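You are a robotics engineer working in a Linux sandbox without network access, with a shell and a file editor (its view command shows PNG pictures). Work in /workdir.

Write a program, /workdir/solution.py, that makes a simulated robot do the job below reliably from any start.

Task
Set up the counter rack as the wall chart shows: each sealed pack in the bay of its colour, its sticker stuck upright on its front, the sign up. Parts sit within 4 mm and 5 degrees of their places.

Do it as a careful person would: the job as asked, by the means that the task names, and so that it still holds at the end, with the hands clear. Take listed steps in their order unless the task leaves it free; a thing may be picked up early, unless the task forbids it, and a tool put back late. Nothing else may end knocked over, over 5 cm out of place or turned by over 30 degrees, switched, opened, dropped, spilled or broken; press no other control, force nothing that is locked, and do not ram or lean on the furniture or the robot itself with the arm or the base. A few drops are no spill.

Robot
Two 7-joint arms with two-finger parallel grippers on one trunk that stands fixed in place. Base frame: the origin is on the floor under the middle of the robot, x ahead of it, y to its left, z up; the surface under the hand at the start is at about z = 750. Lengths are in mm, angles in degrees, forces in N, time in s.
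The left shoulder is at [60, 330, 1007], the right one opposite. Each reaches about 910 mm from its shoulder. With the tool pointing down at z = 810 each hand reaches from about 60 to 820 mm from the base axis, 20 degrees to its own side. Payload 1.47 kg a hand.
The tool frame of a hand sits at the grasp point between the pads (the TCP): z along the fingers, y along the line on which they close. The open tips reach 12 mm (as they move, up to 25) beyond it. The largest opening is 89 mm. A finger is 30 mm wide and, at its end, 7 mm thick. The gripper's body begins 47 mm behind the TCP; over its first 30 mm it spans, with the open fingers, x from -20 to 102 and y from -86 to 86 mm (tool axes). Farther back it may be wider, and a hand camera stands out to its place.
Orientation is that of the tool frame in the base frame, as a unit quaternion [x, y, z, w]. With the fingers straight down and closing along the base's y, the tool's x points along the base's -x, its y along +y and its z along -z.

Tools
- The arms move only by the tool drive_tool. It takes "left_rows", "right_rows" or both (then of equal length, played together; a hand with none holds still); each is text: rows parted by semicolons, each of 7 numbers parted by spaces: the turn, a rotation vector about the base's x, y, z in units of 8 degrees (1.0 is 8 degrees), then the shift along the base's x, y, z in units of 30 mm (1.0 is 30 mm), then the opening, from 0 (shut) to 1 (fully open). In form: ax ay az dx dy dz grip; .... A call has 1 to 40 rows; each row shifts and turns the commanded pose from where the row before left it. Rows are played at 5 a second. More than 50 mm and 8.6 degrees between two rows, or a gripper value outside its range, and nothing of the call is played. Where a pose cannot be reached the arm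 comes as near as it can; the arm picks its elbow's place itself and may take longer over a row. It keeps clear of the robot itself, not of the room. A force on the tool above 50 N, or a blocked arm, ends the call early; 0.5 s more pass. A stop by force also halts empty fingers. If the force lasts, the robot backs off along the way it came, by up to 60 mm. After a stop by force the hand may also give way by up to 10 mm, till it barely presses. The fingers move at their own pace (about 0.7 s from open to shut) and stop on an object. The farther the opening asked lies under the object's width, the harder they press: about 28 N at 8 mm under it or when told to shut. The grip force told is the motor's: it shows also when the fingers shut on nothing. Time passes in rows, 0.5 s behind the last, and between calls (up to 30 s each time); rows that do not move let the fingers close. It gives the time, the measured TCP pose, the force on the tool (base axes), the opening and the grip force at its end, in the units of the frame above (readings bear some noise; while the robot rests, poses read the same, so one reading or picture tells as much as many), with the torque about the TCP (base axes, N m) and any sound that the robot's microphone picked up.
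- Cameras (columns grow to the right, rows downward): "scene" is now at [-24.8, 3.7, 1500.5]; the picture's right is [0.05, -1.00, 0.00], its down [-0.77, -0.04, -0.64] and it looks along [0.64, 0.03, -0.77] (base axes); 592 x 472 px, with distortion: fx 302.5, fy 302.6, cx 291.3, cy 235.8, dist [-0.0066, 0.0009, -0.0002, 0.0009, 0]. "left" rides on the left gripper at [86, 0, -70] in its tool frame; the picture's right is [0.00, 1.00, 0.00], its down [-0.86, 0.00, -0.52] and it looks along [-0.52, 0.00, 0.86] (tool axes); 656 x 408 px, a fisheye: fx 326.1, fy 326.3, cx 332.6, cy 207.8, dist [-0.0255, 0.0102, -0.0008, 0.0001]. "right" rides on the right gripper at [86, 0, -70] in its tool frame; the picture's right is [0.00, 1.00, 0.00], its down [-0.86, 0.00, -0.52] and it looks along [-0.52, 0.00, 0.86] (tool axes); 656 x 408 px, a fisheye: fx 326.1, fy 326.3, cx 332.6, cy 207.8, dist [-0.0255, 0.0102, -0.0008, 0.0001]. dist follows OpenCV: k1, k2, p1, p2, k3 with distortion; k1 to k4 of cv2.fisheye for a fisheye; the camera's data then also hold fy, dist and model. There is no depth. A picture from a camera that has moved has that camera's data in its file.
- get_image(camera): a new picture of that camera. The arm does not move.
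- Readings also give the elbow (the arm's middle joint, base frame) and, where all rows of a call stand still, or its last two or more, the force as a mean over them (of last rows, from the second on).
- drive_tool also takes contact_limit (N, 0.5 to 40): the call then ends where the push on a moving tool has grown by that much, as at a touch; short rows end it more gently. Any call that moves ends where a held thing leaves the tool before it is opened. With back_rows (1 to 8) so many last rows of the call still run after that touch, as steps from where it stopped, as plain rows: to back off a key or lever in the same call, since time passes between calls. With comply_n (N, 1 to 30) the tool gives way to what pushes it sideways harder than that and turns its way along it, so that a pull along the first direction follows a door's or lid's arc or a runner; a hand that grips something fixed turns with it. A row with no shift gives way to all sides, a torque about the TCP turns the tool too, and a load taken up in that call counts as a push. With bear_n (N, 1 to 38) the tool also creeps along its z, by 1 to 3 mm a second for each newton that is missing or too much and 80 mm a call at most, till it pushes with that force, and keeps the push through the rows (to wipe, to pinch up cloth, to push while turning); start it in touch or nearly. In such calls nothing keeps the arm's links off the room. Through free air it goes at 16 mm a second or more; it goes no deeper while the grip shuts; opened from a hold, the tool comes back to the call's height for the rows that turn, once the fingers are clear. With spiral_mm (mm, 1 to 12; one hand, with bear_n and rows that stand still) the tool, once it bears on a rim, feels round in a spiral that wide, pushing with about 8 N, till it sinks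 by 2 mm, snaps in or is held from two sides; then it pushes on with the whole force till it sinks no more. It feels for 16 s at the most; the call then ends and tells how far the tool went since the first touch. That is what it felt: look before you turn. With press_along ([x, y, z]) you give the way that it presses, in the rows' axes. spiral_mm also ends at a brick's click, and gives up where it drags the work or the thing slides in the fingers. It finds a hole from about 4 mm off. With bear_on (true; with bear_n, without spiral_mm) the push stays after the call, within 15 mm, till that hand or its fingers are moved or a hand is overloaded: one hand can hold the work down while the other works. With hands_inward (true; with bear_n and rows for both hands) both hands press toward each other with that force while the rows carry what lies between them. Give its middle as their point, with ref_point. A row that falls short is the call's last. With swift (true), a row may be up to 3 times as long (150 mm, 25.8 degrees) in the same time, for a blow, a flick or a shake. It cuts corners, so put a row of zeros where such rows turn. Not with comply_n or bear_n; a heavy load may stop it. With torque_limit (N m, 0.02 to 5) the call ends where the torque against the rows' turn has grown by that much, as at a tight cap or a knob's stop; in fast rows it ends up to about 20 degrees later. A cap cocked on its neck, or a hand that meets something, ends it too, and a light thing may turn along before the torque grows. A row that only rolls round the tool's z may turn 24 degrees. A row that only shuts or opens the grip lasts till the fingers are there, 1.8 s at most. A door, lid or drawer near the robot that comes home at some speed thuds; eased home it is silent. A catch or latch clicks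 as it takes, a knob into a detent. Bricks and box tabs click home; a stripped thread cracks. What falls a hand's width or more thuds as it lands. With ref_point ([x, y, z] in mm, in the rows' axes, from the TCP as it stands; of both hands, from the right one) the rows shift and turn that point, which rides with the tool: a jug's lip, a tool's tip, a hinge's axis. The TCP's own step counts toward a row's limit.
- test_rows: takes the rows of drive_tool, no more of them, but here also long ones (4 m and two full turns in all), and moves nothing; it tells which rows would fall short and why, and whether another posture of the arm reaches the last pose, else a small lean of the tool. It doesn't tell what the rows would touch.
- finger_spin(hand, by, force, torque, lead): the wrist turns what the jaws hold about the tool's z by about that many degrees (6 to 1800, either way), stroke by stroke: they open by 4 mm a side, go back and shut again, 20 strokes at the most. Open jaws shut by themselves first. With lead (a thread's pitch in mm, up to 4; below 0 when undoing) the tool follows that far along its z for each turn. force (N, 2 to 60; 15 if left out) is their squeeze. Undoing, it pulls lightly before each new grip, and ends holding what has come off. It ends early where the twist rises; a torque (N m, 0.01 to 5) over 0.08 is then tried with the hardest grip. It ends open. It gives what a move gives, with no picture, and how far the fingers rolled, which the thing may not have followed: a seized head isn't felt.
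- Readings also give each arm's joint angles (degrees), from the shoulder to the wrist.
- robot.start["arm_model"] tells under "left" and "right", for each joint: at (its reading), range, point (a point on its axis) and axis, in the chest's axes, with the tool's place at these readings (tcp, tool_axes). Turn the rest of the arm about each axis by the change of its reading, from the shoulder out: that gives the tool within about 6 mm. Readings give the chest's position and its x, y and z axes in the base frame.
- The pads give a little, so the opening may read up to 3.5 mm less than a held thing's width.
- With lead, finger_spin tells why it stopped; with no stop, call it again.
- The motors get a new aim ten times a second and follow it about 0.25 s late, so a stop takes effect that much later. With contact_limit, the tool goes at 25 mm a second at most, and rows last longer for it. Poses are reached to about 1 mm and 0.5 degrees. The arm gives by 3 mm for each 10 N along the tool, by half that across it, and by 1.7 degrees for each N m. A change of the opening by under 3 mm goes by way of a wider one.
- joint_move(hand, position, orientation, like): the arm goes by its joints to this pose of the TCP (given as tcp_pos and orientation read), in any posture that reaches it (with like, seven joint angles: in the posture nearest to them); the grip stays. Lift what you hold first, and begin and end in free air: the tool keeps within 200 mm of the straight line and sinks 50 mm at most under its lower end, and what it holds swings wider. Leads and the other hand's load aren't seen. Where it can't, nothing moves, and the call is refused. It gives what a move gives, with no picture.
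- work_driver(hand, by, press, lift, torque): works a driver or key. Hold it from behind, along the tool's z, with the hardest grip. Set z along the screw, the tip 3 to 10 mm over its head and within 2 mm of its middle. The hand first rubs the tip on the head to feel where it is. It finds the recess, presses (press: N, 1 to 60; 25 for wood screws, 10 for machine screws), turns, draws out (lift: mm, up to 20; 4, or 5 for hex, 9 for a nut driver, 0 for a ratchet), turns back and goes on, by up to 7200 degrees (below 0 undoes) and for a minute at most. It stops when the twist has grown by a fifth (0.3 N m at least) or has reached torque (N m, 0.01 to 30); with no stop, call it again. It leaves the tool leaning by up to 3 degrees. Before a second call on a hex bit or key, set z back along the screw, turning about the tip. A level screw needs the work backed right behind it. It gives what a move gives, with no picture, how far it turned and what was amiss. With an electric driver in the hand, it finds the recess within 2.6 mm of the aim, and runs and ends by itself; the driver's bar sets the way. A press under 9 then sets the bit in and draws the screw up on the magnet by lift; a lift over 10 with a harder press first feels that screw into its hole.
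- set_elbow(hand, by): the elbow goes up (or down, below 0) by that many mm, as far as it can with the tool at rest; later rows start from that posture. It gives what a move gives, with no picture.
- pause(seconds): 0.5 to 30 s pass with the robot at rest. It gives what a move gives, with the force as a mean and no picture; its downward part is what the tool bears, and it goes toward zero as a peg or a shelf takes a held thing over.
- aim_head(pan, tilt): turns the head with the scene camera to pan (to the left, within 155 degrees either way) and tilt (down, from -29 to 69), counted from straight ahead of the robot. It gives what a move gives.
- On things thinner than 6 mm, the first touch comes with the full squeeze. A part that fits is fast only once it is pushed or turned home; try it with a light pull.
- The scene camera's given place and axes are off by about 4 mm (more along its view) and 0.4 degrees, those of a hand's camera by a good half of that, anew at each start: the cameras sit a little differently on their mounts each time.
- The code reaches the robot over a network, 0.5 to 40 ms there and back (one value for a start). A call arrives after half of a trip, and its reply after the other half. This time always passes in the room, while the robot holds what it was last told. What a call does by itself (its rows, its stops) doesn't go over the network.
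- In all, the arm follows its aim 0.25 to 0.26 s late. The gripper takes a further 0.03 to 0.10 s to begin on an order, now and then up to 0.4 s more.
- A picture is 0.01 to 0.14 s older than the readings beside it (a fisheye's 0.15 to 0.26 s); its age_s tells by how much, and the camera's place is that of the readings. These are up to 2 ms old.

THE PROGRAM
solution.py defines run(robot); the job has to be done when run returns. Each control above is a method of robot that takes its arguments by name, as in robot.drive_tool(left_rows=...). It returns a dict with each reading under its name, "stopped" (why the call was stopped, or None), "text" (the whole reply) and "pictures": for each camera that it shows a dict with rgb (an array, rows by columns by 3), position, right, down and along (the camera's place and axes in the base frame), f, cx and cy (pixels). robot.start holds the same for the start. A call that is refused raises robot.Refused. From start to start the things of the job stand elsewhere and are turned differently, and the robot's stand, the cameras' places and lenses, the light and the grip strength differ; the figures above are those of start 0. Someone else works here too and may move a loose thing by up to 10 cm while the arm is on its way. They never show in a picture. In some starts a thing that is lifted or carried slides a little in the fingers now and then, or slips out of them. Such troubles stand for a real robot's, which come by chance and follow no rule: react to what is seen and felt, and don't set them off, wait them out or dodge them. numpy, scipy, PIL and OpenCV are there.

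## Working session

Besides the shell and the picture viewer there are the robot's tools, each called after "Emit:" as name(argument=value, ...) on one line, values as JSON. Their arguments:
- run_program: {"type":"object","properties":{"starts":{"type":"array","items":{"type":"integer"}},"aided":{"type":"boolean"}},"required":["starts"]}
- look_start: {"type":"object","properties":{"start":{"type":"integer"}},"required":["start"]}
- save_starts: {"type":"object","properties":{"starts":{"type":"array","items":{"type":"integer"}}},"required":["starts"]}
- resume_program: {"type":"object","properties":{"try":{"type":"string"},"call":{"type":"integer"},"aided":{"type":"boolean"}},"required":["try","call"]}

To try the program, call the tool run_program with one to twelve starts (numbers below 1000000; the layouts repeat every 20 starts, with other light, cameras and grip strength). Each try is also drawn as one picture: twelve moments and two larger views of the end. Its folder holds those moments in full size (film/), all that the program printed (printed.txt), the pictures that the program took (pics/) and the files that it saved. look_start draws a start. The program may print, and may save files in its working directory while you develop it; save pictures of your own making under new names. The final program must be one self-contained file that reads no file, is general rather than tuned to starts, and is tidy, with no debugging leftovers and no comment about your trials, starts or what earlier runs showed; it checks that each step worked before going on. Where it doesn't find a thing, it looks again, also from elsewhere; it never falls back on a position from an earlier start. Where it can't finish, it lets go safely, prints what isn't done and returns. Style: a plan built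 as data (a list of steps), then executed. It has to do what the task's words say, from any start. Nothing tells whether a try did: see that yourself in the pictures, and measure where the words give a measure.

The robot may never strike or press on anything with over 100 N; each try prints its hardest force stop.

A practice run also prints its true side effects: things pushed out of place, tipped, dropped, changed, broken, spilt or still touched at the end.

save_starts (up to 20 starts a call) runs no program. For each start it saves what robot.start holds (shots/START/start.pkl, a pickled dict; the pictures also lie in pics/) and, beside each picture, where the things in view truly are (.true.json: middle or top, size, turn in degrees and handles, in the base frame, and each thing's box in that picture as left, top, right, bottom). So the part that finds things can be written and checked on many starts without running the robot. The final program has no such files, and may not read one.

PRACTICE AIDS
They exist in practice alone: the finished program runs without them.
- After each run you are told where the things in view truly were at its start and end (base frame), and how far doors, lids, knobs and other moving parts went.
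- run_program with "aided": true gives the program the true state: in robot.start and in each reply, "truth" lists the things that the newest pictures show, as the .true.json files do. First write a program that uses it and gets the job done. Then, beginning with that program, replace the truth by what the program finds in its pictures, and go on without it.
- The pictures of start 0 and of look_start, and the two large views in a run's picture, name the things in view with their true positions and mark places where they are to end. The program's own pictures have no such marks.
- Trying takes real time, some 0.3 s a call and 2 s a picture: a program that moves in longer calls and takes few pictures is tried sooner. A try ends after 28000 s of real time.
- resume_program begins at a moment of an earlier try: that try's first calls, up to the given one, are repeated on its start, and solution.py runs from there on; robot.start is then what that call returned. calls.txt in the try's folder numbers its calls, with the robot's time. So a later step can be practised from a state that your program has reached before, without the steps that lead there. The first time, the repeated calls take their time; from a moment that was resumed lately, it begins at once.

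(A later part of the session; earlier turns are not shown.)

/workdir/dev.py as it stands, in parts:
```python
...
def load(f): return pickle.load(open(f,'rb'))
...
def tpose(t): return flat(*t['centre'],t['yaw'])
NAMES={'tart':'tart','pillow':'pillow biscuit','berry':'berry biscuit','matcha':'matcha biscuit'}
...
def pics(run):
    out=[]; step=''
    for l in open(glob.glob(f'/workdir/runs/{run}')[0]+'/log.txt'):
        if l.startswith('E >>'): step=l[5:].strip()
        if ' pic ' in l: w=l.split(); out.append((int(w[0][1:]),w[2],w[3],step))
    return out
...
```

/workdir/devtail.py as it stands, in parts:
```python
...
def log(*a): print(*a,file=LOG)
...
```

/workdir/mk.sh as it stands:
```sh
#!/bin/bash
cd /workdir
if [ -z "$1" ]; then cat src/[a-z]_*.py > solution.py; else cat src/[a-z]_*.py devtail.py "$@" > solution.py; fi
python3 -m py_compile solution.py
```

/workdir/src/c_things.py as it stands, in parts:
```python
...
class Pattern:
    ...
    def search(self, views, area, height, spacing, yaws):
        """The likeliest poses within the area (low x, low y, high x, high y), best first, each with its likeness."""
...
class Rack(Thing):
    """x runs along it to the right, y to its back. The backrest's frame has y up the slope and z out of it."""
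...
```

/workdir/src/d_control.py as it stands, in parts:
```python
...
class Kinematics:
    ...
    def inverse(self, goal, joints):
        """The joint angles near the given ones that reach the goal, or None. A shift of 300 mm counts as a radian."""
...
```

Emit:
run_program(starts=[123,128,129,130,131,132,133,134,135,136,138,139], aided=true)

```text
start 123: the program ran to its end; ended at 619 s after 354 calls; force stops 0; side effects: none; picture: runs/040_start123/film.png
truly, at the start (base frame, mm): counter rack middle [534.0, 38.0, 796.0], turned -89.0 degrees; sealed tart pack middle [469.0, 369.0, 763.0], turned -176.0 degrees; tart sticker middle [500.0, -260.0, 805.0], turned -108.0 degrees; sealed pillow biscuit pack middle [371.0, 193.0, 763.0], turned 60.0 degrees; pillow biscuit sticker middle [469.0, -355.0, 805.0], turned -108.0 degrees; sealed berry biscuit pack middle [355.0, 370.0, 763.0], turned 12.0 degrees; berry biscuit sticker middle [515.0, -213.0, 805.0], turned -108.0 degrees; sealed matcha biscuit pack middle [548.0, 303.0, 763.0], turned 178.0 degrees; matcha biscuit sticker middle [484.0, -308.0, 805.0], turned -108.0 degrees; sign post middle [344.0, -41.0, 757.0], turned -116.0 degrees; sign post middle [414.0, -13.0, 757.0], turned -122.0 degrees; shop sign middle [389.0, -290.0, 776.0], turned -97.0 degrees; sticker stand middle [492.0, -284.0, 780.0], turned -108.0 degrees; mix label middle [635.0, -230.0, 750.0], turned -78.0 degrees; tongs middle [650.0, -25.0, 765.0], turned -84.0 degrees; weighing bowl middle [670.0, 320.0, 784.0], turned -90.0 degrees
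truly, at the end (base frame, mm): counter rack middle [534.0, 38.0, 796.0], turned -89.0 degrees; sealed tart pack middle [529.0, 158.0, 824.0], turned -89.0 degrees; tart sticker middle [517.0, 159.0, 831.0], turned -89.0 degrees; sealed pillow biscuit pack middle [530.0, 78.0, 824.0], turned -89.0 degrees; pillow biscuit sticker middle [519.0, 78.0, 831.0], turned -89.0 degrees; sealed berry biscuit pack middle [531.0, -1.0, 824.0], turned -89.0 degrees; berry biscuit sticker middle [520.0, -2.0, 831.0], turned -89.0 degrees; sealed matcha biscuit pack middle [533.0, -81.0, 824.0], turned -89.0 degrees; matcha biscuit sticker middle [521.0, -82.0, 831.0], turned -89.0 degrees; sign post middle [582.0, -81.0, 847.0], turned 91.0 degrees; sign post middle [578.0, 159.0, 847.0], turned -89.0 degrees; shop sign middle [579.0, 39.0, 940.0], turned 91.0 degrees; blue marker pen middle [647.0, -738.0, 822.0], turned -57.0 degrees; sticker stand middle [492.0, -284.0, 780.0], turned -108.0 degrees

start 128: the program ran to its end; ended at 613 s after 349 calls; force stops 0; side effects: none; picture: runs/040_start128/film.png
truly, at the start (base frame, mm): counter rack middle [613.0, -59.0, 796.0], turned -80.0 degrees; sealed tart pack middle [555.0, 292.0, 763.0], turned 179.0 degrees; tart sticker middle [618.0, -331.0, 805.0], turned -126.0 degrees; sealed pillow biscuit pack middle [474.0, 142.0, 763.0], turned 177.0 degrees; pillow biscuit sticker middle [559.0, -412.0, 805.0], turned -126.0 degrees; sealed berry biscuit pack middle [462.0, 292.0, 763.0], turned 166.0 degrees; berry biscuit sticker middle [647.0, -291.0, 805.0], turned -126.0 degrees; sealed matcha biscuit pack middle [641.0, 209.0, 763.0], turned -179.0 degrees; matcha biscuit sticker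 middle [588.0, -372.0, 805.0], turned -126.0 degrees; sign post middle [430.0, -39.0, 757.0], turned -114.0 degrees; sign post middle [477.0, -18.0, 757.0], turned -116.0 degrees; shop sign middle [452.0, -318.0, 776.0], turned -81.0 degrees; sticker stand middle [603.0, -352.0, 780.0], turned -126.0 degrees; weighing bowl middle [770.0, 270.0, 784.0], turned -90.0 degrees
truly, at the end (base frame, mm): counter rack middle [614.0, -59.0, 796.0], turned -80.0 degrees; sealed tart pack middle [590.0, 59.0, 824.0], turned -80.0 degrees; tart sticker middle [579.0, 57.0, 831.0], turned -80.0 degrees; sealed pillow biscuit pack middle [603.0, -20.0, 824.0], turned -80.0 degrees; pillow biscuit sticker middle [592.0, -23.0, 830.0], turned -80.0 degrees; sealed berry biscuit pack middle [617.0, -99.0, 824.0], turned -80.0 degrees; berry biscuit sticker middle [605.0, -101.0, 829.0], turned -80.0 degrees; sealed matcha biscuit pack middle [630.0, -177.0, 824.0], turned -80.0 degrees; matcha biscuit sticker middle [618.0, -180.0, 830.0], turned -81.0 degrees; sign post middle [678.0, -170.0, 847.0], turned 100.0 degrees; sign post middle [638.0, 67.0, 847.0], turned -81.0 degrees; shop sign middle [659.0, -51.0, 940.0], turned 100.0 degrees

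start 129: the program ran to its end; ended at 632 s after 374 calls; force stops 0; side effects: none; picture: runs/040_start129/film.png
truly, at the start (base frame, mm): counter rack middle [565.0, -1.0, 796.0], turned -82.0 degrees; sealed tart pack middle [516.0, 318.0, 763.0], turned 178.0 degrees; tart sticker middle [532.0, -318.0, 805.0], turned -67.0 degrees; sealed pillow biscuit pack middle [436.0, 141.0, 763.0], turned -175.0 degrees; pillow biscuit sticker middle [571.0, -410.0, 805.0], turned -67.0 degrees; sealed berry biscuit pack middle [425.0, 274.0, 763.0], turned -177.0 degrees; berry biscuit sticker middle [513.0, -272.0, 805.0], turned -67.0 degrees; sealed matcha biscuit pack middle [592.0, 279.0, 763.0], turned -179.0 degrees; matcha biscuit sticker middle [552.0, -364.0, 805.0], turned -67.0 degrees; sign post middle [386.0, -19.0, 757.0], turned -139.0 degrees; sign post middle [430.0, -40.0, 757.0], turned -113.0 degrees; shop sign middle [439.0, -293.0, 776.0], turned -90.0 degrees; weighing bowl middle [720.0, 270.0, 784.0], turned -90.0 degrees; sticker stand middle [542.0, -341.0, 780.0], turned -67.0 degrees; tongs middle [700.0, -74.0, 765.0], turned -84.0 degrees
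truly, at the end (base frame, mm): counter rack middle [565.0, -1.0, 796.0], turned -82.0 degrees; sealed tart pack middle [545.0, 118.0, 824.0], turned -82.0 degrees; tart sticker middle [534.0, 116.0, 831.0], turned -82.0 degrees; sealed pillow biscuit pack middle [556.0, 39.0, 824.0], turned -82.0 degrees; pillow biscuit sticker middle [544.0, 37.0, 830.0], turned -82.0 degrees; sealed berry biscuit pack middle [566.0, -39.0, 824.0], turned -82.0 degrees; berry biscuit sticker middle [555.0, -43.0, 831.0], turned -82.0 degrees; sealed matcha biscuit pack middle [577.0, -120.0, 824.0], turned -82.0 degrees; matcha biscuit sticker middle [565.0, -120.0, 830.0], turned -82.0 degrees; sign post middle [626.0, -114.0, 847.0], turned 98.0 degrees; sign post middle [593.0, 124.0, 847.0], turned -82.0 degrees; shop sign middle [610.0, 5.0, 940.0], turned -82.0 degrees; sticker stand middle [542.0, -341.0, 780.0], turned -67.0 degrees

start 130: the program ran to its end; ended at 742 s after 417 calls; force stops 0; side effects: none; picture: runs/040_start130/film.png
truly, at the start (base frame, mm): counter rack middle [632.0, 70.0, 796.0], turned -88.0 degrees; sealed tart pack middle [570.0, 403.0, 763.0], turned 179.0 degrees; tart sticker middle [649.0, -211.0, 805.0], turned -88.0 degrees; sealed pillow biscuit pack middle [489.0, 257.0, 763.0], turned -127.0 degrees; pillow biscuit sticker middle [653.0, -311.0, 805.0], turned -88.0 degrees; sealed berry biscuit pack middle [486.0, 421.0, 763.0], turned 180.0 degrees; berry biscuit sticker middle [647.0, -161.0, 805.0], turned -88.0 degrees; sealed matcha biscuit pack middle [645.0, 334.0, 763.0], turned -178.0 degrees; matcha biscuit sticker middle [651.0, -261.0, 805.0], turned -88.0 degrees; sign post middle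 [454.0, 30.0, 757.0], turned -145.0 degrees; sign post middle [518.0, 8.0, 757.0], turned -129.0 degrees; shop sign middle [512.0, -239.0, 776.0], turned -69.0 degrees; sticker stand middle [650.0, -236.0, 780.0], turned -88.0 degrees
truly, at the end (base frame, mm): counter rack middle [632.0, 70.0, 796.0], turned -88.0 degrees; sealed tart pack middle [624.0, 188.0, 824.0], turned -88.0 degrees; tart sticker middle [613.0, 188.0, 832.0], turned -88.0 degrees; sealed pillow biscuit pack middle [627.0, 109.0, 824.0], turned -88.0 degrees; pillow biscuit sticker middle [616.0, 109.0, 831.0], turned -88.0 degrees; sealed berry biscuit pack middle [629.0, 31.0, 824.0], turned -88.0 degrees; berry biscuit sticker middle [618.0, 31.0, 831.0], turned -88.0 degrees; sealed matcha biscuit pack middle [632.0, -49.0, 824.0], turned -88.0 degrees; matcha biscuit sticker middle [621.0, -50.0, 831.0], turned -88.0 degrees; sign post middle [681.0, -48.0, 847.0], turned 92.0 degrees; sign post middle [673.0, 191.0, 847.0], turned -88.0 degrees; shop sign middle [676.0, 71.0, 940.0], turned 92.0 degrees

start 131: the program ran to its end; ended at 632 s after 366 calls; force stops 0; side effects: none; picture: runs/040_start131/film.png
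truly, at the start (base frame, mm): counter rack middle [510.0, 74.0, 796.0], turned -97.0 degrees; sealed tart pack middle [472.0, 373.0, 763.0], turned -177.0 degrees; tart sticker middle [485.0, -228.0, 805.0], turned -84.0 degrees; sealed pillow biscuit pack middle [369.0, 237.0, 763.0], turned -173.0 degrees; pillow biscuit sticker middle [496.0, -327.0, 805.0], turned -84.0 degrees; sealed berry biscuit pack middle [379.0, 417.0, 763.0], turned 178.0 degrees; berry biscuit sticker middle [479.0, -178.0, 805.0], turned -84.0 degrees; sealed matcha biscuit pack middle [548.0, 353.0, 763.0], turned 178.0 degrees; matcha biscuit sticker middle [491.0, -278.0, 805.0], turned -84.0 degrees; sign post middle [341.0, 71.0, 757.0], turned -142.0 degrees; sign post middle [395.0, 67.0, 757.0], turned -138.0 degrees; shop sign middle [358.0, -174.0, 776.0], turned -81.0 degrees; sticker stand middle [488.0, -253.0, 780.0], turned -84.0 degrees; weighing bowl middle [670.0, 370.0, 784.0], turned -90.0 degrees; mix label middle [635.0, -180.0, 750.0], turned -78.0 degrees; backing paper middle [635.0, -180.0, 750.0], turned -78.0 degrees
truly, at the end (base frame, mm): counter rack middle [511.0, 74.0, 796.0], turned -97.0 degrees; sealed tart pack middle [522.0, 193.0, 824.0], turned -97.0 degrees; tart sticker middle [509.0, 194.0, 829.0], turned -97.0 degrees; sealed pillow biscuit pack middle [512.0, 114.0, 824.0], turned -97.0 degrees; pillow biscuit sticker middle [501.0, 115.0, 831.0], turned -97.0 degrees; sealed berry biscuit pack middle [502.0, 35.0, 824.0], turned -97.0 degrees; berry biscuit sticker middle [490.0, 36.0, 830.0], turned -97.0 degrees; sealed matcha biscuit pack middle [492.0, -44.0, 824.0], turned -97.0 degrees; matcha biscuit sticker middle [481.0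, -43.0, 831.0], turned -97.0 degrees; sign post middle [540.0, -51.0, 847.0], turned 83.0 degrees; sign post middle [571.0, 188.0, 847.0], turned -97.0 degrees; shop sign middle [555.0, 68.0, 940.0], turned 83.0 degrees; blue marker pen middle [647.0, -688.0, 822.0], turned -57.0 degrees; mesh pen holder middle [620.0, -716.0, 796.0], turned -86.0 degrees

start 132: the program ran to its end; ended at 645 s after 371 calls; force stops 0; side effects: none; picture: runs/040_start132/film.png
truly, at the start (base frame, mm): counter rack middle [688.0, -26.0, 796.0], turned -90.0 degrees; sealed tart pack middle [596.0, 268.0, 763.0], turned -179.0 degrees; tart sticker middle [695.0, -314.0, 805.0], turned -83.0 degrees; sealed pillow biscuit pack middle [543.0, 131.0, 763.0], turned 112.0 degrees; pillow biscuit sticker middle [707.0, -413.0, 805.0], turned -83.0 degrees; sealed berry biscuit pack middle [516.0, 297.0, 763.0], turned 175.0 degrees; berry biscuit sticker middle [690.0, -264.0, 805.0], turned -83.0 degrees; sealed matcha biscuit pack middle [692.0, 232.0, 763.0], turned -176.0 degrees; matcha biscuit sticker middle [701.0, -364.0, 805.0], turned -83.0 degrees; sign post middle [520.0, -40.0, 757.0], turned -135.0 degrees; sign post middle [580.0, -44.0, 757.0], turned -121.0 degrees; shop sign middle [535.0, -274.0, 776.0], turned -109.0 degrees
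truly, at the end (base frame, mm): counter rack middle [688.0, -26.0, 796.0], turned -90.0 degrees; sealed tart pack middle [684.0, 94.0, 824.0], turned -90.0 degrees; tart sticker middle [674.0, 96.0, 833.0], turned -90.0 degrees; sealed pillow biscuit pack middle [684.0, 15.0, 824.0], turned -90.0 degrees; pillow biscuit sticker middle [673.0, 17.0, 831.0], turned -90.0 degrees; sealed berry biscuit pack middle [684.0, -64.0, 824.0], turned -90.0 degrees; berry biscuit sticker middle [673.0, -64.0, 832.0], turned -91.0 degrees; sealed matcha biscuit pack middle [684.0, -145.0, 824.0], turned -90.0 degrees; matcha biscuit sticker middle [673.0, -145.0, 832.0], turned -90.0 degrees; sign post middle [733.0, 94.0, 847.0], turned 90.0 degrees; sign post middle [732.0, -146.0, 847.0], turned 90.0 degrees; shop sign middle [732.0, -26.0, 940.0], turned 90.0 degrees; batch card middle [270.0, 778.0, 871.0], turned -4.0 degrees; rubber stamp middle [320.0, 948.0, 909.0], turned 5.0 degrees

start 133: the program ran to its end; ended at 641 s after 358 calls; force stops 0; side effects: none; picture: runs/040_start133/film.png
truly, at the start (base frame, mm): counter rack middle [571.0, -8.0, 796.0], turned -86.0 degrees; sealed tart pack middle [515.0, 270.0, 763.0], turned -179.0 degrees; tart sticker middle [564.0, -317.0, 805.0], turned -92.0 degrees; sealed pillow biscuit pack middle [414.0, 161.0, 763.0], turned 172.0 degrees; pillow biscuit sticker middle [560.0, -417.0, 805.0], turned -92.0 degrees; sealed berry biscuit pack middle [406.0, 313.0, 763.0], turned 174.0 degrees; berry biscuit sticker middle [565.0, -267.0, 805.0], turned -92.0 degrees; sealed matcha biscuit pack middle [600.0, 242.0, 763.0], turned -178.0 degrees; matcha biscuit sticker middle [562.0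, -367.0, 805.0], turned -92.0 degrees; sign post middle [400.0, -87.0, 757.0], turned -129.0 degrees; sign post middle [466.0, -63.0, 757.0], turned -123.0 degrees; shop sign middle [466.0, -331.0, 776.0], turned -89.0 degrees; sticker stand middle [563.0, -342.0, 780.0], turned -92.0 degrees; weighing bowl middle [720.0, 270.0, 784.0], turned -90.0 degrees; mix label middle [685.0, -280.0, 750.0], turned -78.0 degrees
truly, at the end (base frame, mm): counter rack middle [571.0, -8.0, 796.0], turned -86.0 degrees; sealed tart pack middle [558.0, 113.0, 824.0], turned -86.0 degrees; tart sticker middle [547.0, 112.0, 830.0], turned -86.0 degrees; sealed pillow biscuit pack middle [565.0, 31.0, 824.0], turned -86.0 degrees; pillow biscuit sticker middle [553.0, 31.0, 830.0], turned -85.0 degrees; sealed berry biscuit pack middle [570.0, -47.0, 824.0], turned -86.0 degrees; berry biscuit sticker middle [559.0, -47.0, 831.0], turned -85.0 degrees; sealed matcha biscuit pack middle [576.0, -126.0, 824.0], turned -86.0 degrees; matcha biscuit sticker middle [565.0, -127.0, 831.0], turned -86.0 degrees; sign post middle [607.0, 115.0, 847.0], turned -86.0 degrees; sign post middle [625.0, -124.0, 847.0], turned -86.0 degrees; shop sign middle [617.0, -5.0, 940.0], turned 94.0 degrees; sticker stand middle [563.0, -342.0, 780.0], turned -92.0 degrees

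start 134: the program ran to its end; ended at 646 s after 365 calls; force stops 0; side effects: none; picture: runs/040_start134/film.png
truly, at the start (base frame, mm): counter rack middle [527.0, -38.0, 796.0], turned -93.0 degrees; sealed tart pack middle [457.0, 295.0, 763.0], turned -179.0 degrees; tart sticker middle [561.0, -314.0, 805.0], turned -100.0 degrees; sealed pillow biscuit pack middle [386.0, 138.0, 763.0], turned -175.0 degrees; pillow biscuit sticker middle [543.0, -413.0, 805.0], turned -100.0 degrees; sealed berry biscuit pack middle [358.0, 306.0, 763.0], turned 19.0 degrees; berry biscuit sticker middle [570.0, -265.0, 805.0], turned -100.0 degrees; sealed matcha biscuit pack middle [544.0, 258.0, 763.0], turned -179.0 degrees; matcha biscuit sticker middle [552.0, -364.0, 805.0], turned -100.0 degrees; sign post middle [343.0, -26.0, 757.0], turned -128.0 degrees; sign post middle [428.0, -34.0, 757.0], turned -125.0 degrees; shop sign middle [378.0, -326.0, 776.0], turned 107.0 degrees; weighing bowl middle [670.0, 270.0, 784.0], turned -90.0 degrees; sticker stand middle [557.0, -339.0, 780.0], turned -100.0 degrees; tongs middle [650.0, -75.0, 765.0], turned -84.0 degrees; mix label middle [635.0, -280.0, 750.0], turned -78.0 degrees
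truly, at the end (base frame, mm): counter rack middle [527.0, -39.0, 796.0], turned -93.0 degrees; sealed tart pack middle [530.0, 82.0, 824.0], turned -93.0 degrees; tart sticker middle [518.0, 82.0, 830.0], turned -93.0 degrees; sealed pillow biscuit pack middle [526.0, 2.0, 824.0], turned -93.0 degrees; pillow biscuit sticker middle [514.0, 2.0, 830.0], turned -93.0 degrees; sealed berry biscuit pack middle [521.0, -79.0, 824.0], turned -93.0 degrees; berry biscuit sticker middle [510.0, -80.0, 831.0], turned -92.0 degrees; sealed matcha biscuit pack middle [517.0, -158.0, 824.0], turned -93.0 degrees; matcha biscuit sticker middle [505.0, -158.0, 830.0], turned -93.0 degrees; sign post middle [579.0, 79.0, 847.0], turned -93.0 degrees; sign post middle [566.0, -161.0, 847.0], turned 87.0 degrees; shop sign middle [572.0, -40.0, 940.0], turned -93.0 degrees; sticker stand middle [557.0, -339.0, 780.0], turned -100.0 degrees

start 135: the program ran to its end; ended at 677 s after 390 calls; force stops 0; side effects: none; picture: runs/040_start135/film.png
truly, at the start (base frame, mm): counter rack middle [668.0, -33.0, 796.0], turned -88.0 degrees; sealed tart pack middle [604.0, 270.0, 763.0], turned -178.0 degrees; tart sticker middle [706.0, -297.0, 805.0], turned -99.0 degrees; sealed pillow biscuit pack middle [521.0, 153.0, 763.0], turned 73.0 degrees; pillow biscuit sticker middle [691.0, -396.0, 805.0], turned -99.0 degrees; sealed berry biscuit pack middle [513.0, 323.0, 763.0], turned 176.0 degrees; berry biscuit sticker middle [714.0, -248.0, 805.0], turned -99.0 degrees; sealed matcha biscuit pack middle [692.0, 216.0, 763.0], turned -180.0 degrees; matcha biscuit sticker middle [699.0, -346.0, 805.0], turned -99.0 degrees; sign post middle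 [486.0, -88.0, 757.0], turned -122.0 degrees; sign post middle [547.0, -80.0, 757.0], turned -120.0 degrees; shop sign middle [608.0, -356.0, 776.0], turned -99.0 degrees; sticker stand middle [702.0, -322.0, 780.0], turned -99.0 degrees
truly, at the end (base frame, mm): counter rack middle [668.0, -33.0, 796.0], turned -88.0 degrees; sealed tart pack middle [660.0, 86.0, 824.0], turned -88.0 degrees; tart sticker middle [648.0, 85.0, 830.0], turned -88.0 degrees; sealed pillow biscuit pack middle [663.0, 7.0, 824.0], turned -88.0 degrees; pillow biscuit sticker middle [651.0, 8.0, 831.0], turned -88.0 degrees; sealed berry biscuit pack middle [666.0, -71.0, 824.0], turned -88.0 degrees; berry biscuit sticker middle [654.0, -73.0, 830.0], turned -88.0 degrees; sealed matcha biscuit pack middle [669.0, -152.0, 824.0], turned -88.0 degrees; matcha biscuit sticker middle [658.0, -153.0, 831.0], turned -88.0 degrees; sign post middle [718.0, -151.0, 847.0], turned 92.0 degrees; sign post middle [709.0, 89.0, 847.0], turned -88.0 degrees; shop sign middle [713.0, -31.0, 940.0], turned 92.0 degrees

start 136: the program ran to its end; ended at 598 s after 359 calls; force stops 0; side effects: none; picture: runs/040_start136/film.png
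truly, at the start (base frame, mm): counter rack middle [601.0, -17.0, 796.0], turned -92.0 degrees; sealed tart pack middle [555.0, 243.0, 763.0], turned 168.0 degrees; tart sticker middle [578.0, -341.0, 805.0], turned -73.0 degrees; sealed pillow biscuit pack middle [463.0, 126.0, 763.0], turned -170.0 degrees; pillow biscuit sticker middle [608.0, -436.0, 805.0], turned -73.0 degrees; sealed berry biscuit pack middle [458.0, 309.0, 763.0], turned -170.0 degrees; berry biscuit sticker middle [563.0, -293.0, 805.0], turned -73.0 degrees; sealed matcha biscuit pack middle [649.0, 279.0, 763.0], turned -180.0 degrees; matcha biscuit sticker middle [593.0, -388.0, 805.0], turned -73.0 degrees; sign post middle [448.0, -36.0, 757.0], turned -120.0 degrees; sign post middle [506.0, -45.0, 757.0], turned -123.0 degrees; shop sign middle [447.0, -271.0, 776.0], turned -85.0 degrees; sticker stand middle [586.0, -364.0, 780.0], turned -73.0 degrees
truly, at the end (base frame, mm): counter rack middle [602.0, -17.0, 796.0], turned -92.0 degrees; sealed tart pack middle [602.0, 103.0, 824.0], turned -92.0 degrees; tart sticker middle [591.0, 102.0, 831.0], turned -92.0 degrees; sealed pillow biscuit pack middle [600.0, 24.0, 824.0], turned -92.0 degrees; pillow biscuit sticker middle [588.0, 24.0, 830.0], turned -92.0 degrees; sealed berry biscuit pack middle [597.0, -54.0, 824.0], turned -92.0 degrees; berry biscuit sticker middle [585.0, -55.0, 831.0], turned -92.0 degrees; sealed matcha biscuit pack middle [594.0, -135.0, 824.0], turned -92.0 degrees; matcha biscuit sticker middle [582.0, -136.0, 831.0], turned -92.0 degrees; sign post middle [651.0, 102.0, 847.0], turned -92.0 degrees; sign post middle [642.0, -139.0, 847.0], turned 88.0 degrees; shop sign middle [646.0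, -18.0, 940.0], turned 88.0 degrees; sticker stand middle [585.0, -365.0, 780.0], turned -73.0 degrees

start 138: the program ran to its end; ended at 642 s after 356 calls; force stops 0; side effects: none; picture: runs/040_start138/film.png
truly, at the start (base frame, mm): counter rack middle [677.0, 70.0, 796.0], turned -90.0 degrees; sealed tart pack middle [609.0, 400.0, 763.0], turned -12.0 degrees; tart sticker middle [697.0, -196.0, 805.0], turned -97.0 degrees; sealed pillow biscuit pack middle [518.0, 258.0, 763.0], turned 173.0 degrees; pillow biscuit sticker middle [685.0, -295.0, 805.0], turned -97.0 degrees; sealed berry biscuit pack middle [505.0, 400.0, 763.0], turned 170.0 degrees; berry biscuit sticker middle [704.0, -147.0, 805.0], turned -97.0 degrees; sealed matcha biscuit pack middle [698.0, 353.0, 763.0], turned 178.0 degrees; matcha biscuit sticker middle [691.0, -246.0, 805.0], turned -97.0 degrees; sign post middle [496.0, 72.0, 757.0], turned -116.0 degrees; sign post middle [547.0, 60.0, 757.0], turned -125.0 degrees; shop sign middle [543.0, -177.0, 776.0], turned -73.0 degrees; sticker stand middle [694.0, -221.0, 780.0], turned -97.0 degrees; mix label middle [785.0, -180.0, 750.0], turned -78.0 degrees
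truly, at the end (base frame, mm): counter rack middle [678.0, 70.0, 796.0], turned -90.0 degrees; sealed tart pack middle [673.0, 189.0, 824.0], turned -90.0 degrees; tart sticker middle [662.0, 187.0, 831.0], turned -89.0 degrees; sealed pillow biscuit pack middle [674.0, 110.0, 824.0], turned -90.0 degrees; pillow biscuit sticker middle [661.0, 110.0, 829.0], turned -90.0 degrees; sealed berry biscuit pack middle [674.0, 30.0, 824.0], turned -90.0 degrees; berry biscuit sticker middle [663.0, 29.0, 830.0], turned -91.0 degrees; sealed matcha biscuit pack middle [675.0, -51.0, 824.0], turned -90.0 degrees; matcha biscuit sticker middle [663.0, -52.0, 831.0], turned -90.0 degrees; sign post middle [722.0, 190.0, 847.0], turned -90.0 degrees; sign post middle [723.0, -50.0, 847.0], turned -90.0 degrees; shop sign middle [723.0, 70.0, 940.0], turned 90.0 degrees; batch card middle [270.0, 878.0, 871.0], turned -4.0 degrees
truly, parts that move: kitchen scale tare button slides from 0 (shut) to 2 (open) mm: -0 at the start, -0 to -0 on the way, -0 at the end

start 139: the program ran to its end; ended at 699 s after 390 calls; force stops 0; side effects: none; picture: runs/040_start139/film.png
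truly, at the start (base frame, mm): counter rack middle [578.0, -3.0, 796.0], turned -90.0 degrees; sealed tart pack middle [512.0, 293.0, 763.0], turned -178.0 degrees; tart sticker middle [590.0, -305.0, 805.0], turned -102.0 degrees; sealed pillow biscuit pack middle [435.0, 158.0, 763.0], turned 138.0 degrees; pillow biscuit sticker middle [568.0, -403.0, 805.0], turned -102.0 degrees; sealed berry biscuit pack middle [422.0, 314.0, 763.0], turned 175.0 degrees; berry biscuit sticker middle [601.0, -256.0, 805.0], turned -102.0 degrees; sealed matcha biscuit pack middle [593.0, 249.0, 763.0], turned 171.0 degrees; matcha biscuit sticker middle [579.0, -354.0, 805.0], turned -102.0 degrees; sign post middle [414.0, -16.0, 757.0], turned -117.0 degrees; sign post middle [462.0, -27.0, 757.0], turned -121.0 degrees; shop sign middle [439.0, -272.0, 776.0], turned -75.0 degrees; sticker stand middle [584.0, -330.0, 780.0], turned -102.0 degrees; mix label middle [685.0, -280.0, 750.0], turned -78.0 degrees; tongs middle [700.0, -75.0, 765.0], turned -84.0 degrees
truly, at the end (base frame, mm): counter rack middle [579.0, -3.0, 796.0], turned -90.0 degrees; sealed tart pack middle [576.0, 118.0, 824.0], turned -90.0 degrees; tart sticker middle [564.0, 119.0, 831.0], turned -90.0 degrees; sealed pillow biscuit pack middle [575.0, 37.0, 824.0], turned -90.0 degrees; pillow biscuit sticker middle [563.0, 38.0, 831.0], turned -90.0 degrees; sealed berry biscuit pack middle [574.0, -42.0, 824.0], turned -90.0 degrees; berry biscuit sticker middle [563.0, -42.0, 831.0], turned -90.0 degrees; sealed matcha biscuit pack middle [574.0, -122.0, 824.0], turned -90.0 degrees; matcha biscuit sticker middle [562.0, -123.0, 830.0], turned -90.0 degrees; sign post middle [624.0,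 117.0, 847.0], turned -90.0 degrees; sign post middle [622.0, -123.0, 847.0], turned 90.0 degrees; shop sign middle [623.0, -3.0, 940.0], turned 90.0 degrees
```

```bash
cd /workdir; cat tmp/ev.py; ./py tmp/ev.py 040 | tail -16 | cut -c1-200; grep -h "^E >>.*:" runs/040_*/log.txt | cut -c1-170
```

```text
# end state from the last truth seen in an aided run
exec(open('dev.py').read())
for d in sorted(sum([glob.glob(f'/workdir/runs/{r}*') for r in sys.argv[1:]],[])):
    T={}
    for f in sorted(glob.glob(d+'/[0-9]*.pkl')):
        t=load(f)[1] or []; U={}
        for x in t: U.setdefault(x['name'],[]).append(x)
        T.update(U)
    r=tpose(T['counter rack'][0]).shifted(-46*Z); s=d.split('/')[-1][4:]
    for k,m in zip(NAMES,Rack.bay_middles):
        p=r.inverse()(T['sealed %s pack'%NAMES[k]][0]['centre']); st=T[NAMES[k]+' sticker'][0]; q=Rack.backrest.R.T@(r.inverse()(st['centre'])-p)
        s+=' | %s x%.0f st[%.1f %.1f] a%.0f'%(k[0],p[0]-m,q[0],q[1],(st['yaw']-T['counter rack'][0]['yaw']+180)%360-180)
    print(s)
start123 | t x-0 st[-1.2 0.1] a0 | p x-0 st[-0.2 0.6] a0 | b x-1 st[0.8 0.6] a0 | m x-1 st[0.8 0.1] a0
start128 | t x-0 st[0.1 0.5] a0 | p x-0 st[1.0 -0.5] a0 | b x-0 st[-0.1 -1.8] a0 | m x-1 st[0.9 -1.0] a-1
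start129 | t x-1 st[0.4 0.5] a0 | p x-1 st[0.3 -0.9] a0 | b x-2 st[2.4 0.3] a0 | m x-0 st[-1.7 -0.7] a0
start130 | t x2 st[-0.4 1.4] a0 | p x1 st[-0.4 0.6] a0 | b x-1 st[-0.4 0.6] a0 | m x-1 st[0.6 0.5] a0
start131 | t x1 st[0.6 -2.2] a0 | p x0 st[0.3 0.5] a0 | b x-0 st[0.5 -0.8] a0 | m x-1 st[0.3 0.5] a0
start132 | t x0 st[-2.0 2.8] a0 | p x-1 st[-2.0 0.6] a0 | b x-2 st[0.0 1.4] a-1 | m x-1 st[0.0 1.4] a0
start133 | t x-2 st[0.2 -0.3] a0 | p x1 st[-0.8 -0.8] a1 | b x-1 st[-0.8 0.6] a1 | m x-2 st[0.2 0.5] a0
start134 | t x-1 st[0.6 -0.8] a0 | p x-1 st[0.6 -0.8] a0 | b x0 st[1.6 0.6] a1 | m x-1 st[0.6 -0.8] a0
start135 | t x1 st[0.6 -0.8] a0 | p x-0 st[-1.4 0.1] a0 | b x-2 st[1.6 -0.8] a0 | m x-1 st[0.6 0.5] a0
start136 | t x0 st[1.4 0.6] a0 | p x-1 st[0.4 -0.8] a0 | b x-3 st[1.4 0.1] a0 | m x-2 st[1.4 0.1] a0
start138 | t x1 st[2.0 0.6] a1 | p x0 st[-0.0 -2.2] a0 | b x-0 st[1.0 -0.3] a-1 | m x1 st[1.0 0.1] a0
start139 | t x-1 st[-1.0 0.1] a0 | p x0 st[-1.0 0.1] a0 | b x-1 st[0.0 0.6] a0 | m x-1 st[1.0 -0.8] a0
E >> seat the second pack: the left hand didn't arrive (stopped in row 9 (left hand): the held thing left the tool; the commanded pose is now the measured one)
E >> stand the left post: the fingers didn't get round the post
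E >> put up the sign: the right hand didn't arrive (stopped in row 9 (right hand): the held thing left the tool; the commanded pose is now the measured one)
E >> stand the left post: the fingers didn't get round the post
```

```bash
cd /workdir; grep -B7 "TROUBLE the fingers didn't get" runs/040_*/log.txt | cut -c6-190; grep -A24 "stick on the tart" runs/040_start132/log.txt | tail -16| cut -c1-170; grep -A40 "stick on the tart" runs/040_start132/log.txt | grep "E spot"; grep -h "E spot .* check" runs/039_*/log.txt runs/040_*/log.txt | python3 -c "
import sys,re,numpy as np
R=[[float(x) for x in (re.findall(r'\[([^\]]*)\]',l)[0]+' '+re.findall(r'\[([^\]]*)\]',l)[1]).split()] for l in sys.stdin]
R=np.array(R); print(len(R),R.mean(0).round(2),R.std(0).round(2),abs(R).max(0))"
```

```text
040_start130/log.txt-  #294 pic l approach/hover/look
040_start130/log.txt-E recog post True fit 0.78 like 0.62 moved [1.6 0.1] err [0.1 0.3 0. ] y49.6 t0/90
040_start130/log.txt-  #296 drive l install/grasp [506  75 840] F [0.1, 0.0, 0.2] w 32.3  
040_start130/log.txt-  #297 drive l install/grasp/feel [505  76 780] F [0.5, 0.6, 0.4] w 32.3  
040_start130/log.txt-  #299 pic l lies_between_fingers/look
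040_start130/log.txt-E between post False fit 0.35 [3.6 0.4] err [-33.4 -58.5   0. ] y65.6 t0/90
040_start130/log.txt-  #300 drive l install/grasp [505  76 838] F [0.1, 0.2, -1.1] w 32.3  
040_start130/log.txt:E TROUBLE the fingers didn't get round the post

040_start139/log.txt-E recog post True fit 0.78 like 0.60 moved [1.1 0.1] err [-1.4  0.2  0. ] y22.6 t0/90
040_start139/log.txt-E find post False False err [-1.4  0.2  0. ] y22.6 t0/90
040_start139/log.txt-  #258 drive l install/grasp [454 -92 841] F [-0.3, -0.6, -0.1] w 32.0  
040_start139/log.txt-  #259 drive l install/grasp/feel [453 -92 780] F [0.1, -0.6, 0.1] w 32.0  
040_start139/log.txt-  #261 pic l lies_between_fingers/look
040_start139/log.txt-E between post False fit 0.00 [0. 0.] err [ -5.2 -48.9   0. ] y18.6 t0/90
040_start139/log.txt-  #262 drive l install/grasp [453 -92 840] F [0.2, 0.2, 0.3] w 32.0  
040_start139/log.txt:E TROUBLE the fingers didn't get round the post
  #127 drive r fetch/peel/feel [ 701 -327  842] F [-1.0, 0.3, -0.2] w 19.4  
  #128 drive r fetch/peel/grip [ 700 -328  842] F [0.4, 0.0, -0.1] w 0.2  
  #129 drive r fetch/peel [ 683 -330  851] F [-0.4, -0.7, 0.7] w 0.2  
  #130 drive r stick/carry [640  79 904] F [-0.5, 0.1, -0.3] w 0.2  
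  #131 drive r carry_out/stick [642  80 877] F [0.4, 0.9, 0.2] w 0.2  
  #133 pic l spot/look/look
E recog rack True fit 0.95 like 0.61 moved [1.7 0.1] err [-0.7 -1.8  0. ] y-0.3 t0/0
E spot tart sticker measure fit 1.00 like 0.79 moved [ 0.2 -1.3 -0.1] [-0.  -0.  -0.1] err [ 1.6 -1.4 -0.1] y0.5 t100/100
  #134 drive r stick/lay [662  81 873] F [-0.5, -0.2, 0.2] w 0.2  
  #135 drive l stick/lay [628 130 847] F [1.0, 0.2, -0.2] w 0.2  
  #136 drive l stick/lay [642 113 834] F [-0.2, 0.2, 0.5] w 0.2  
  #137 drive l stick/lay/press [645 113 833] F [-2.8, -0.8, 2.2] w 0.2  
  #138 drive r stick/lay/grip [662  81 872] F [-0.5, -0.1, -0.2] w 8.2  
  #139 drive r stick/lay [672  80 892] F [0.2, -0.9, 0.3] w 8.2  
  #140 drive r lay/back_off [662  60 948] F [0.2, -0.3, 0.4] w 8.2  
  #141 drive l stick/lay [649 108 847] F [-0.2, -0.8, -0.5] w 0.2  
E spot tart sticker measure fit 1.00 like 0.79 moved [ 0.2 -1.3 -0.1] [-0.  -0.  -0.1] err [ 1.6 -1.4 -0.1] y0.5 t100/100
E spot tart sticker check fit 1.00 like 0.89 moved [-1.9  2.2  0. ] [0.  0.  0.8] err [ 0.2 -1.2  0.2] y0.0 t60/60
84 [0.03 0.09 0.   0.   0.   0.14] [0.89 0.87 0.   0.   0.   0.5 ] [2.6 2.3 0.  0.  0.  1.9]
```

```bash
cd /workdir; cat > tmp/ev2.py <<'E'
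exec(open('dev.py').read())
A=[];B=[];names=[]
for d in sorted(sum([glob.glob(f'/workdir/runs/{r}*') for r in sys.argv[1:]],[])):
    P=pics(d.split('/')[-1]); T={}; first=None
    for n,_,who,step in P:
        t=load(d+'/%03d.pkl'%n)[1] or []; U={}
        for x in t: U.setdefault(x['name'],[]).append(x)
        if step.startswith('stick') and first is None: first=dict(T)
        T.update(U)
    if first is None: continue
    def off(T):
        r=tpose(T['counter rack'][0]); return [r.inverse()(T['sealed %s pack'%NAMES[k]][0]['centre'])[0]-m for k,m in zip(NAMES,Rack.bay_middles)]
    A.append(off(first)); B.append(off(T)); names.append(d[-12:])
A=np.array(A);B=np.array(B); print(len(A)); 
for M in (A,B,B-A): print(M.mean(0),M.std(0),M.min(0),M.max(0))
for n,a,b in zip(names,A,B):
    if abs(b).max()>2.4: print(n,a,b)
E
./py tmp/ev2.py 030 031 037 039 040
```

```text
51
[-0.    0.2  -0.61 -0.61] [0.71 0.82 0.84 0.62] [-1.61 -1.26 -3.   -2.  ] [1.54 3.   1.   0.93]
[-0.19  0.17 -0.64 -0.62] [0.87 1.   1.06 0.85] [-2.96 -2.   -2.85 -2.98] [1.79 3.   2.   1.24]
[-0.19 -0.03 -0.03 -0.  ] [0.7  0.64 0.8  0.78] [-3.   -1.94 -2.08 -2.14] [1.03 1.05 1.07 2.03]
/030_start78 [-0.  3.  1.  0.] [-0.  3.  2.  1.]
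/031_start87 [ 0.04  1.09  0.15 -0.79] [-2.96  1.09  1.18  0.24]
/031_start88 [ 0.78 -0.14 -1.07 -0.84] [ 0.61 -0.32 -1.07 -2.98]
040_start136 [ 0.04 -0.91 -1.85 -0.79] [ 0.07 -0.91 -2.85 -1.79]
```

```bash
cd /workdir; cat tmp/drop.py; cat > tmp/d2.py <<'E'
exec(open('dev.py').read())
import re
for d in sorted(sum([glob.glob(f'/workdir/runs/{r}*') for r in sys.argv[1:]],[])):
    if not os.path.exists(d+'/log.txt'): continue
    L=open(d+'/log.txt').read().split('\n'); last=None; name=None
    for i,l in enumerate(L):
        if l.startswith("E plan ('"): name=l.split("'")[1]
        if ' pic ' in l: last=int(l.split()[0][1:])
        if '  #' in l and ('left the tool' in l or 'thud' in l):
            nm={'post':'sign post','sign':'shop sign'}.get(name) or 'sealed %s pack'%NAMES[name.split()[0]]
            at=np.array(re.search(r'\[(.*?)\]',l)[1].split(),float)
            before=[t for t in load(d+'/%03d.pkl'%last)[1] or [] if t['name']==nm]; after={}
            for m in [x for x in L[i:] if ' pic ' in x][:3]:
                for t in load(d+'/%03d.pkl'%int(m.split()[0][1:]))[1] or []:
                    if t['name']==nm: after[tuple(np.round(t['centre'],-1))]=t
            f=lambda ts:' '.join('%s y%d t%d'%(np.int_(t['centre']),t['yaw'],t['tilt']) for t in ts)
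            print(d[-12:],name,'real' if 'left the tool' in l else 'forced',np.int_(at),'|',f(before),'->',f(after.values()))
E
./py tmp/d2.py 027 028 03 04 | cut -c1-200
```

```text
def cheat(S):
    import random
    random.seed(int(S.start['left_tcp_pos'][0]*10+S.start['right_wrist_force'][0]*10)); done={}
    Labeller.stick=lambda *a:None
    old=Hand.move
    def move(h,*goals,**k):
        if len(goals)>12 and type(h.load) in HANDLING and 'install' in [f.name for f in traceback.extract_stack()[-2:]] and done.get(id(h.load),0)<DROPS.get(type(h.load).__name__,1):
            done[id(h.load)]=done.get(id(h.load),0)+1
            poses=between([h.aim,*goals],16,8.2)[:random.randint(8,16)+3]
            rows=h._rows(poses)[h.side+'_rows'].split(';'); w=min(1,(h.width+14)/89)
            rows=rows[:-3]+[r.rsplit(' ',1)[0]+' %.3f'%w for r in rows[-3:]]
            h._note(h.robot.drive_tool(**{h.side+'_rows':';'.join(rows)}),poses[-1],8); h.opening=w*89
            log('E DROP',h.load.name,len(rows),h.load.pose.p.round())
            raise Trouble('dropped')
        return old(h,*goals,**k)
    Hand.move=move
    def surveyed(c,r,b):
        for nm in ['shop sign','sign post']+['sealed %s pack'%n for n in NAMES.values()]:
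            for t in S.truth.get(nm,(0,[]))[1]:
                if t['centre'][2]<820 and (t['tilt']%90 or t['centre'][2] not in(757,763,776) or t['tilt'] and 'post' not in nm): log('E ODD',nm,t['centre'],t['yaw'],t['tilt'])
    wrap(Cell,'survey',surveyed)
DROPS={'Sign':3}
/027_start49 pillow pack real [428 140 863] | [410 157 763] y-175 t0 -> [420 159 763] y171 t0
/028_start51 post real [380 147 913] | [341  71 757] y-142 t90 [395  67 757] y-138 t90 -> [343  98 757] y4 t90 [396  67 757] y-160 t90
/030_start46 matcha pack real [561 184 828] | [649 320 763] y175 t0 -> [594 238 763] y114 t0
/030_start76 post real [511   0 892] | [651 101 847] y-92 t180 [481 -30 757] y-68 t90 -> [651 101 847] y-92 t180 [500 -36 757] y87 t90
/031_start81 post real [387   5 858] | [369  46 757] y38 t90 [409  81 757] y-135 t90 -> [370  44 757] y85 t90 [409  81 757] y-135 t90
/031_start81 sign real [ 401 -188  876] | [ 374 -226  776] y-85 t0 -> [ 379 -227  776] y-76 t0
/031_start85 sign real [ 456 -259  874] | [ 435 -297  776] y-95 t0 -> [ 439 -293  776] y-94 t0
/031_start88 post real [500 -58 870] | [430 -39 757] y-114 t90 [477 -18 757] y-116 t90 -> [430 -39 757] y-114 t90 [502 -15 757] y-174 t90
/032_start91 matcha pack forced [499 277 915] | [503 353 763] y-180 t0 -> [489 339 763] y93 t0
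/032_start93 post forced [377  16 878] | [400 -87 757] y-129 t90 [466 -63 757] y-123 t90 -> [395 -38 757] y33 t90 [467 -63 757] y8 t90
/032_start93 post real [343  52 888] | [395 -38 757] y33 t90 [467 -63 757] y8 t90 -> [375 -15 757] y42 t90 [467 -63 757] y8 t90
/032_start93 post forced [505 -46 952] | [607 115 847] y-176 t180 [442 -50 757] y-77 t90 -> [607 115 847] y-176 t180 [431 -34 757] y-146 t90
/032_start95 pillow pack forced [465  79 836] | [515 135 763] y60 t0 -> [305 141  13] y-60 t180
/032_start99 post forced [392  81 898] | [414 -16 757] y-49 t90 [463 -29 757] y-61 t90 -> [381  42 757] y15 t90 [463 -29 757] y-12 t90
/032_start99 post forced [ 477 -101  927] | [624 117 847] y180 t180 [463 -29 757] y-12 t90 -> [624 117 847] y180 t180 [466 -50 757] y-158 t90
037_start111 tart pack real [461 379 836] | [458 396 763] y-177 t0 -> [459 395 763] y-177 t0
039_start127 post real [526  13 912] | [ 458 -147  757] y-132 t90 [517 -62 757] y-123 t90 -> [ 458 -147  757] y-132 t90 [521 -39 757] y-86 t90
040_start130 pillow pack real [504 237 812] | [489 257 763] y-127 t0 -> [491 260 763] y-132 t0
040_start135 sign real [ 617 -320  868] | [ 608 -356  776] y-99 t0 -> [ 606 -353  776] y-99 t0
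```

```bash
cd /workdir; sed -i 's/random.randint(8,16)+3/random.randint(6,13)+3/; s/^DROPS=.*/DROPS={"Sign":4,"Post":3,"Pack":2}\nTRIES=9/' tmp/drop.py; ./mk.sh tmp/drop.py
```

```text
(no output)
```

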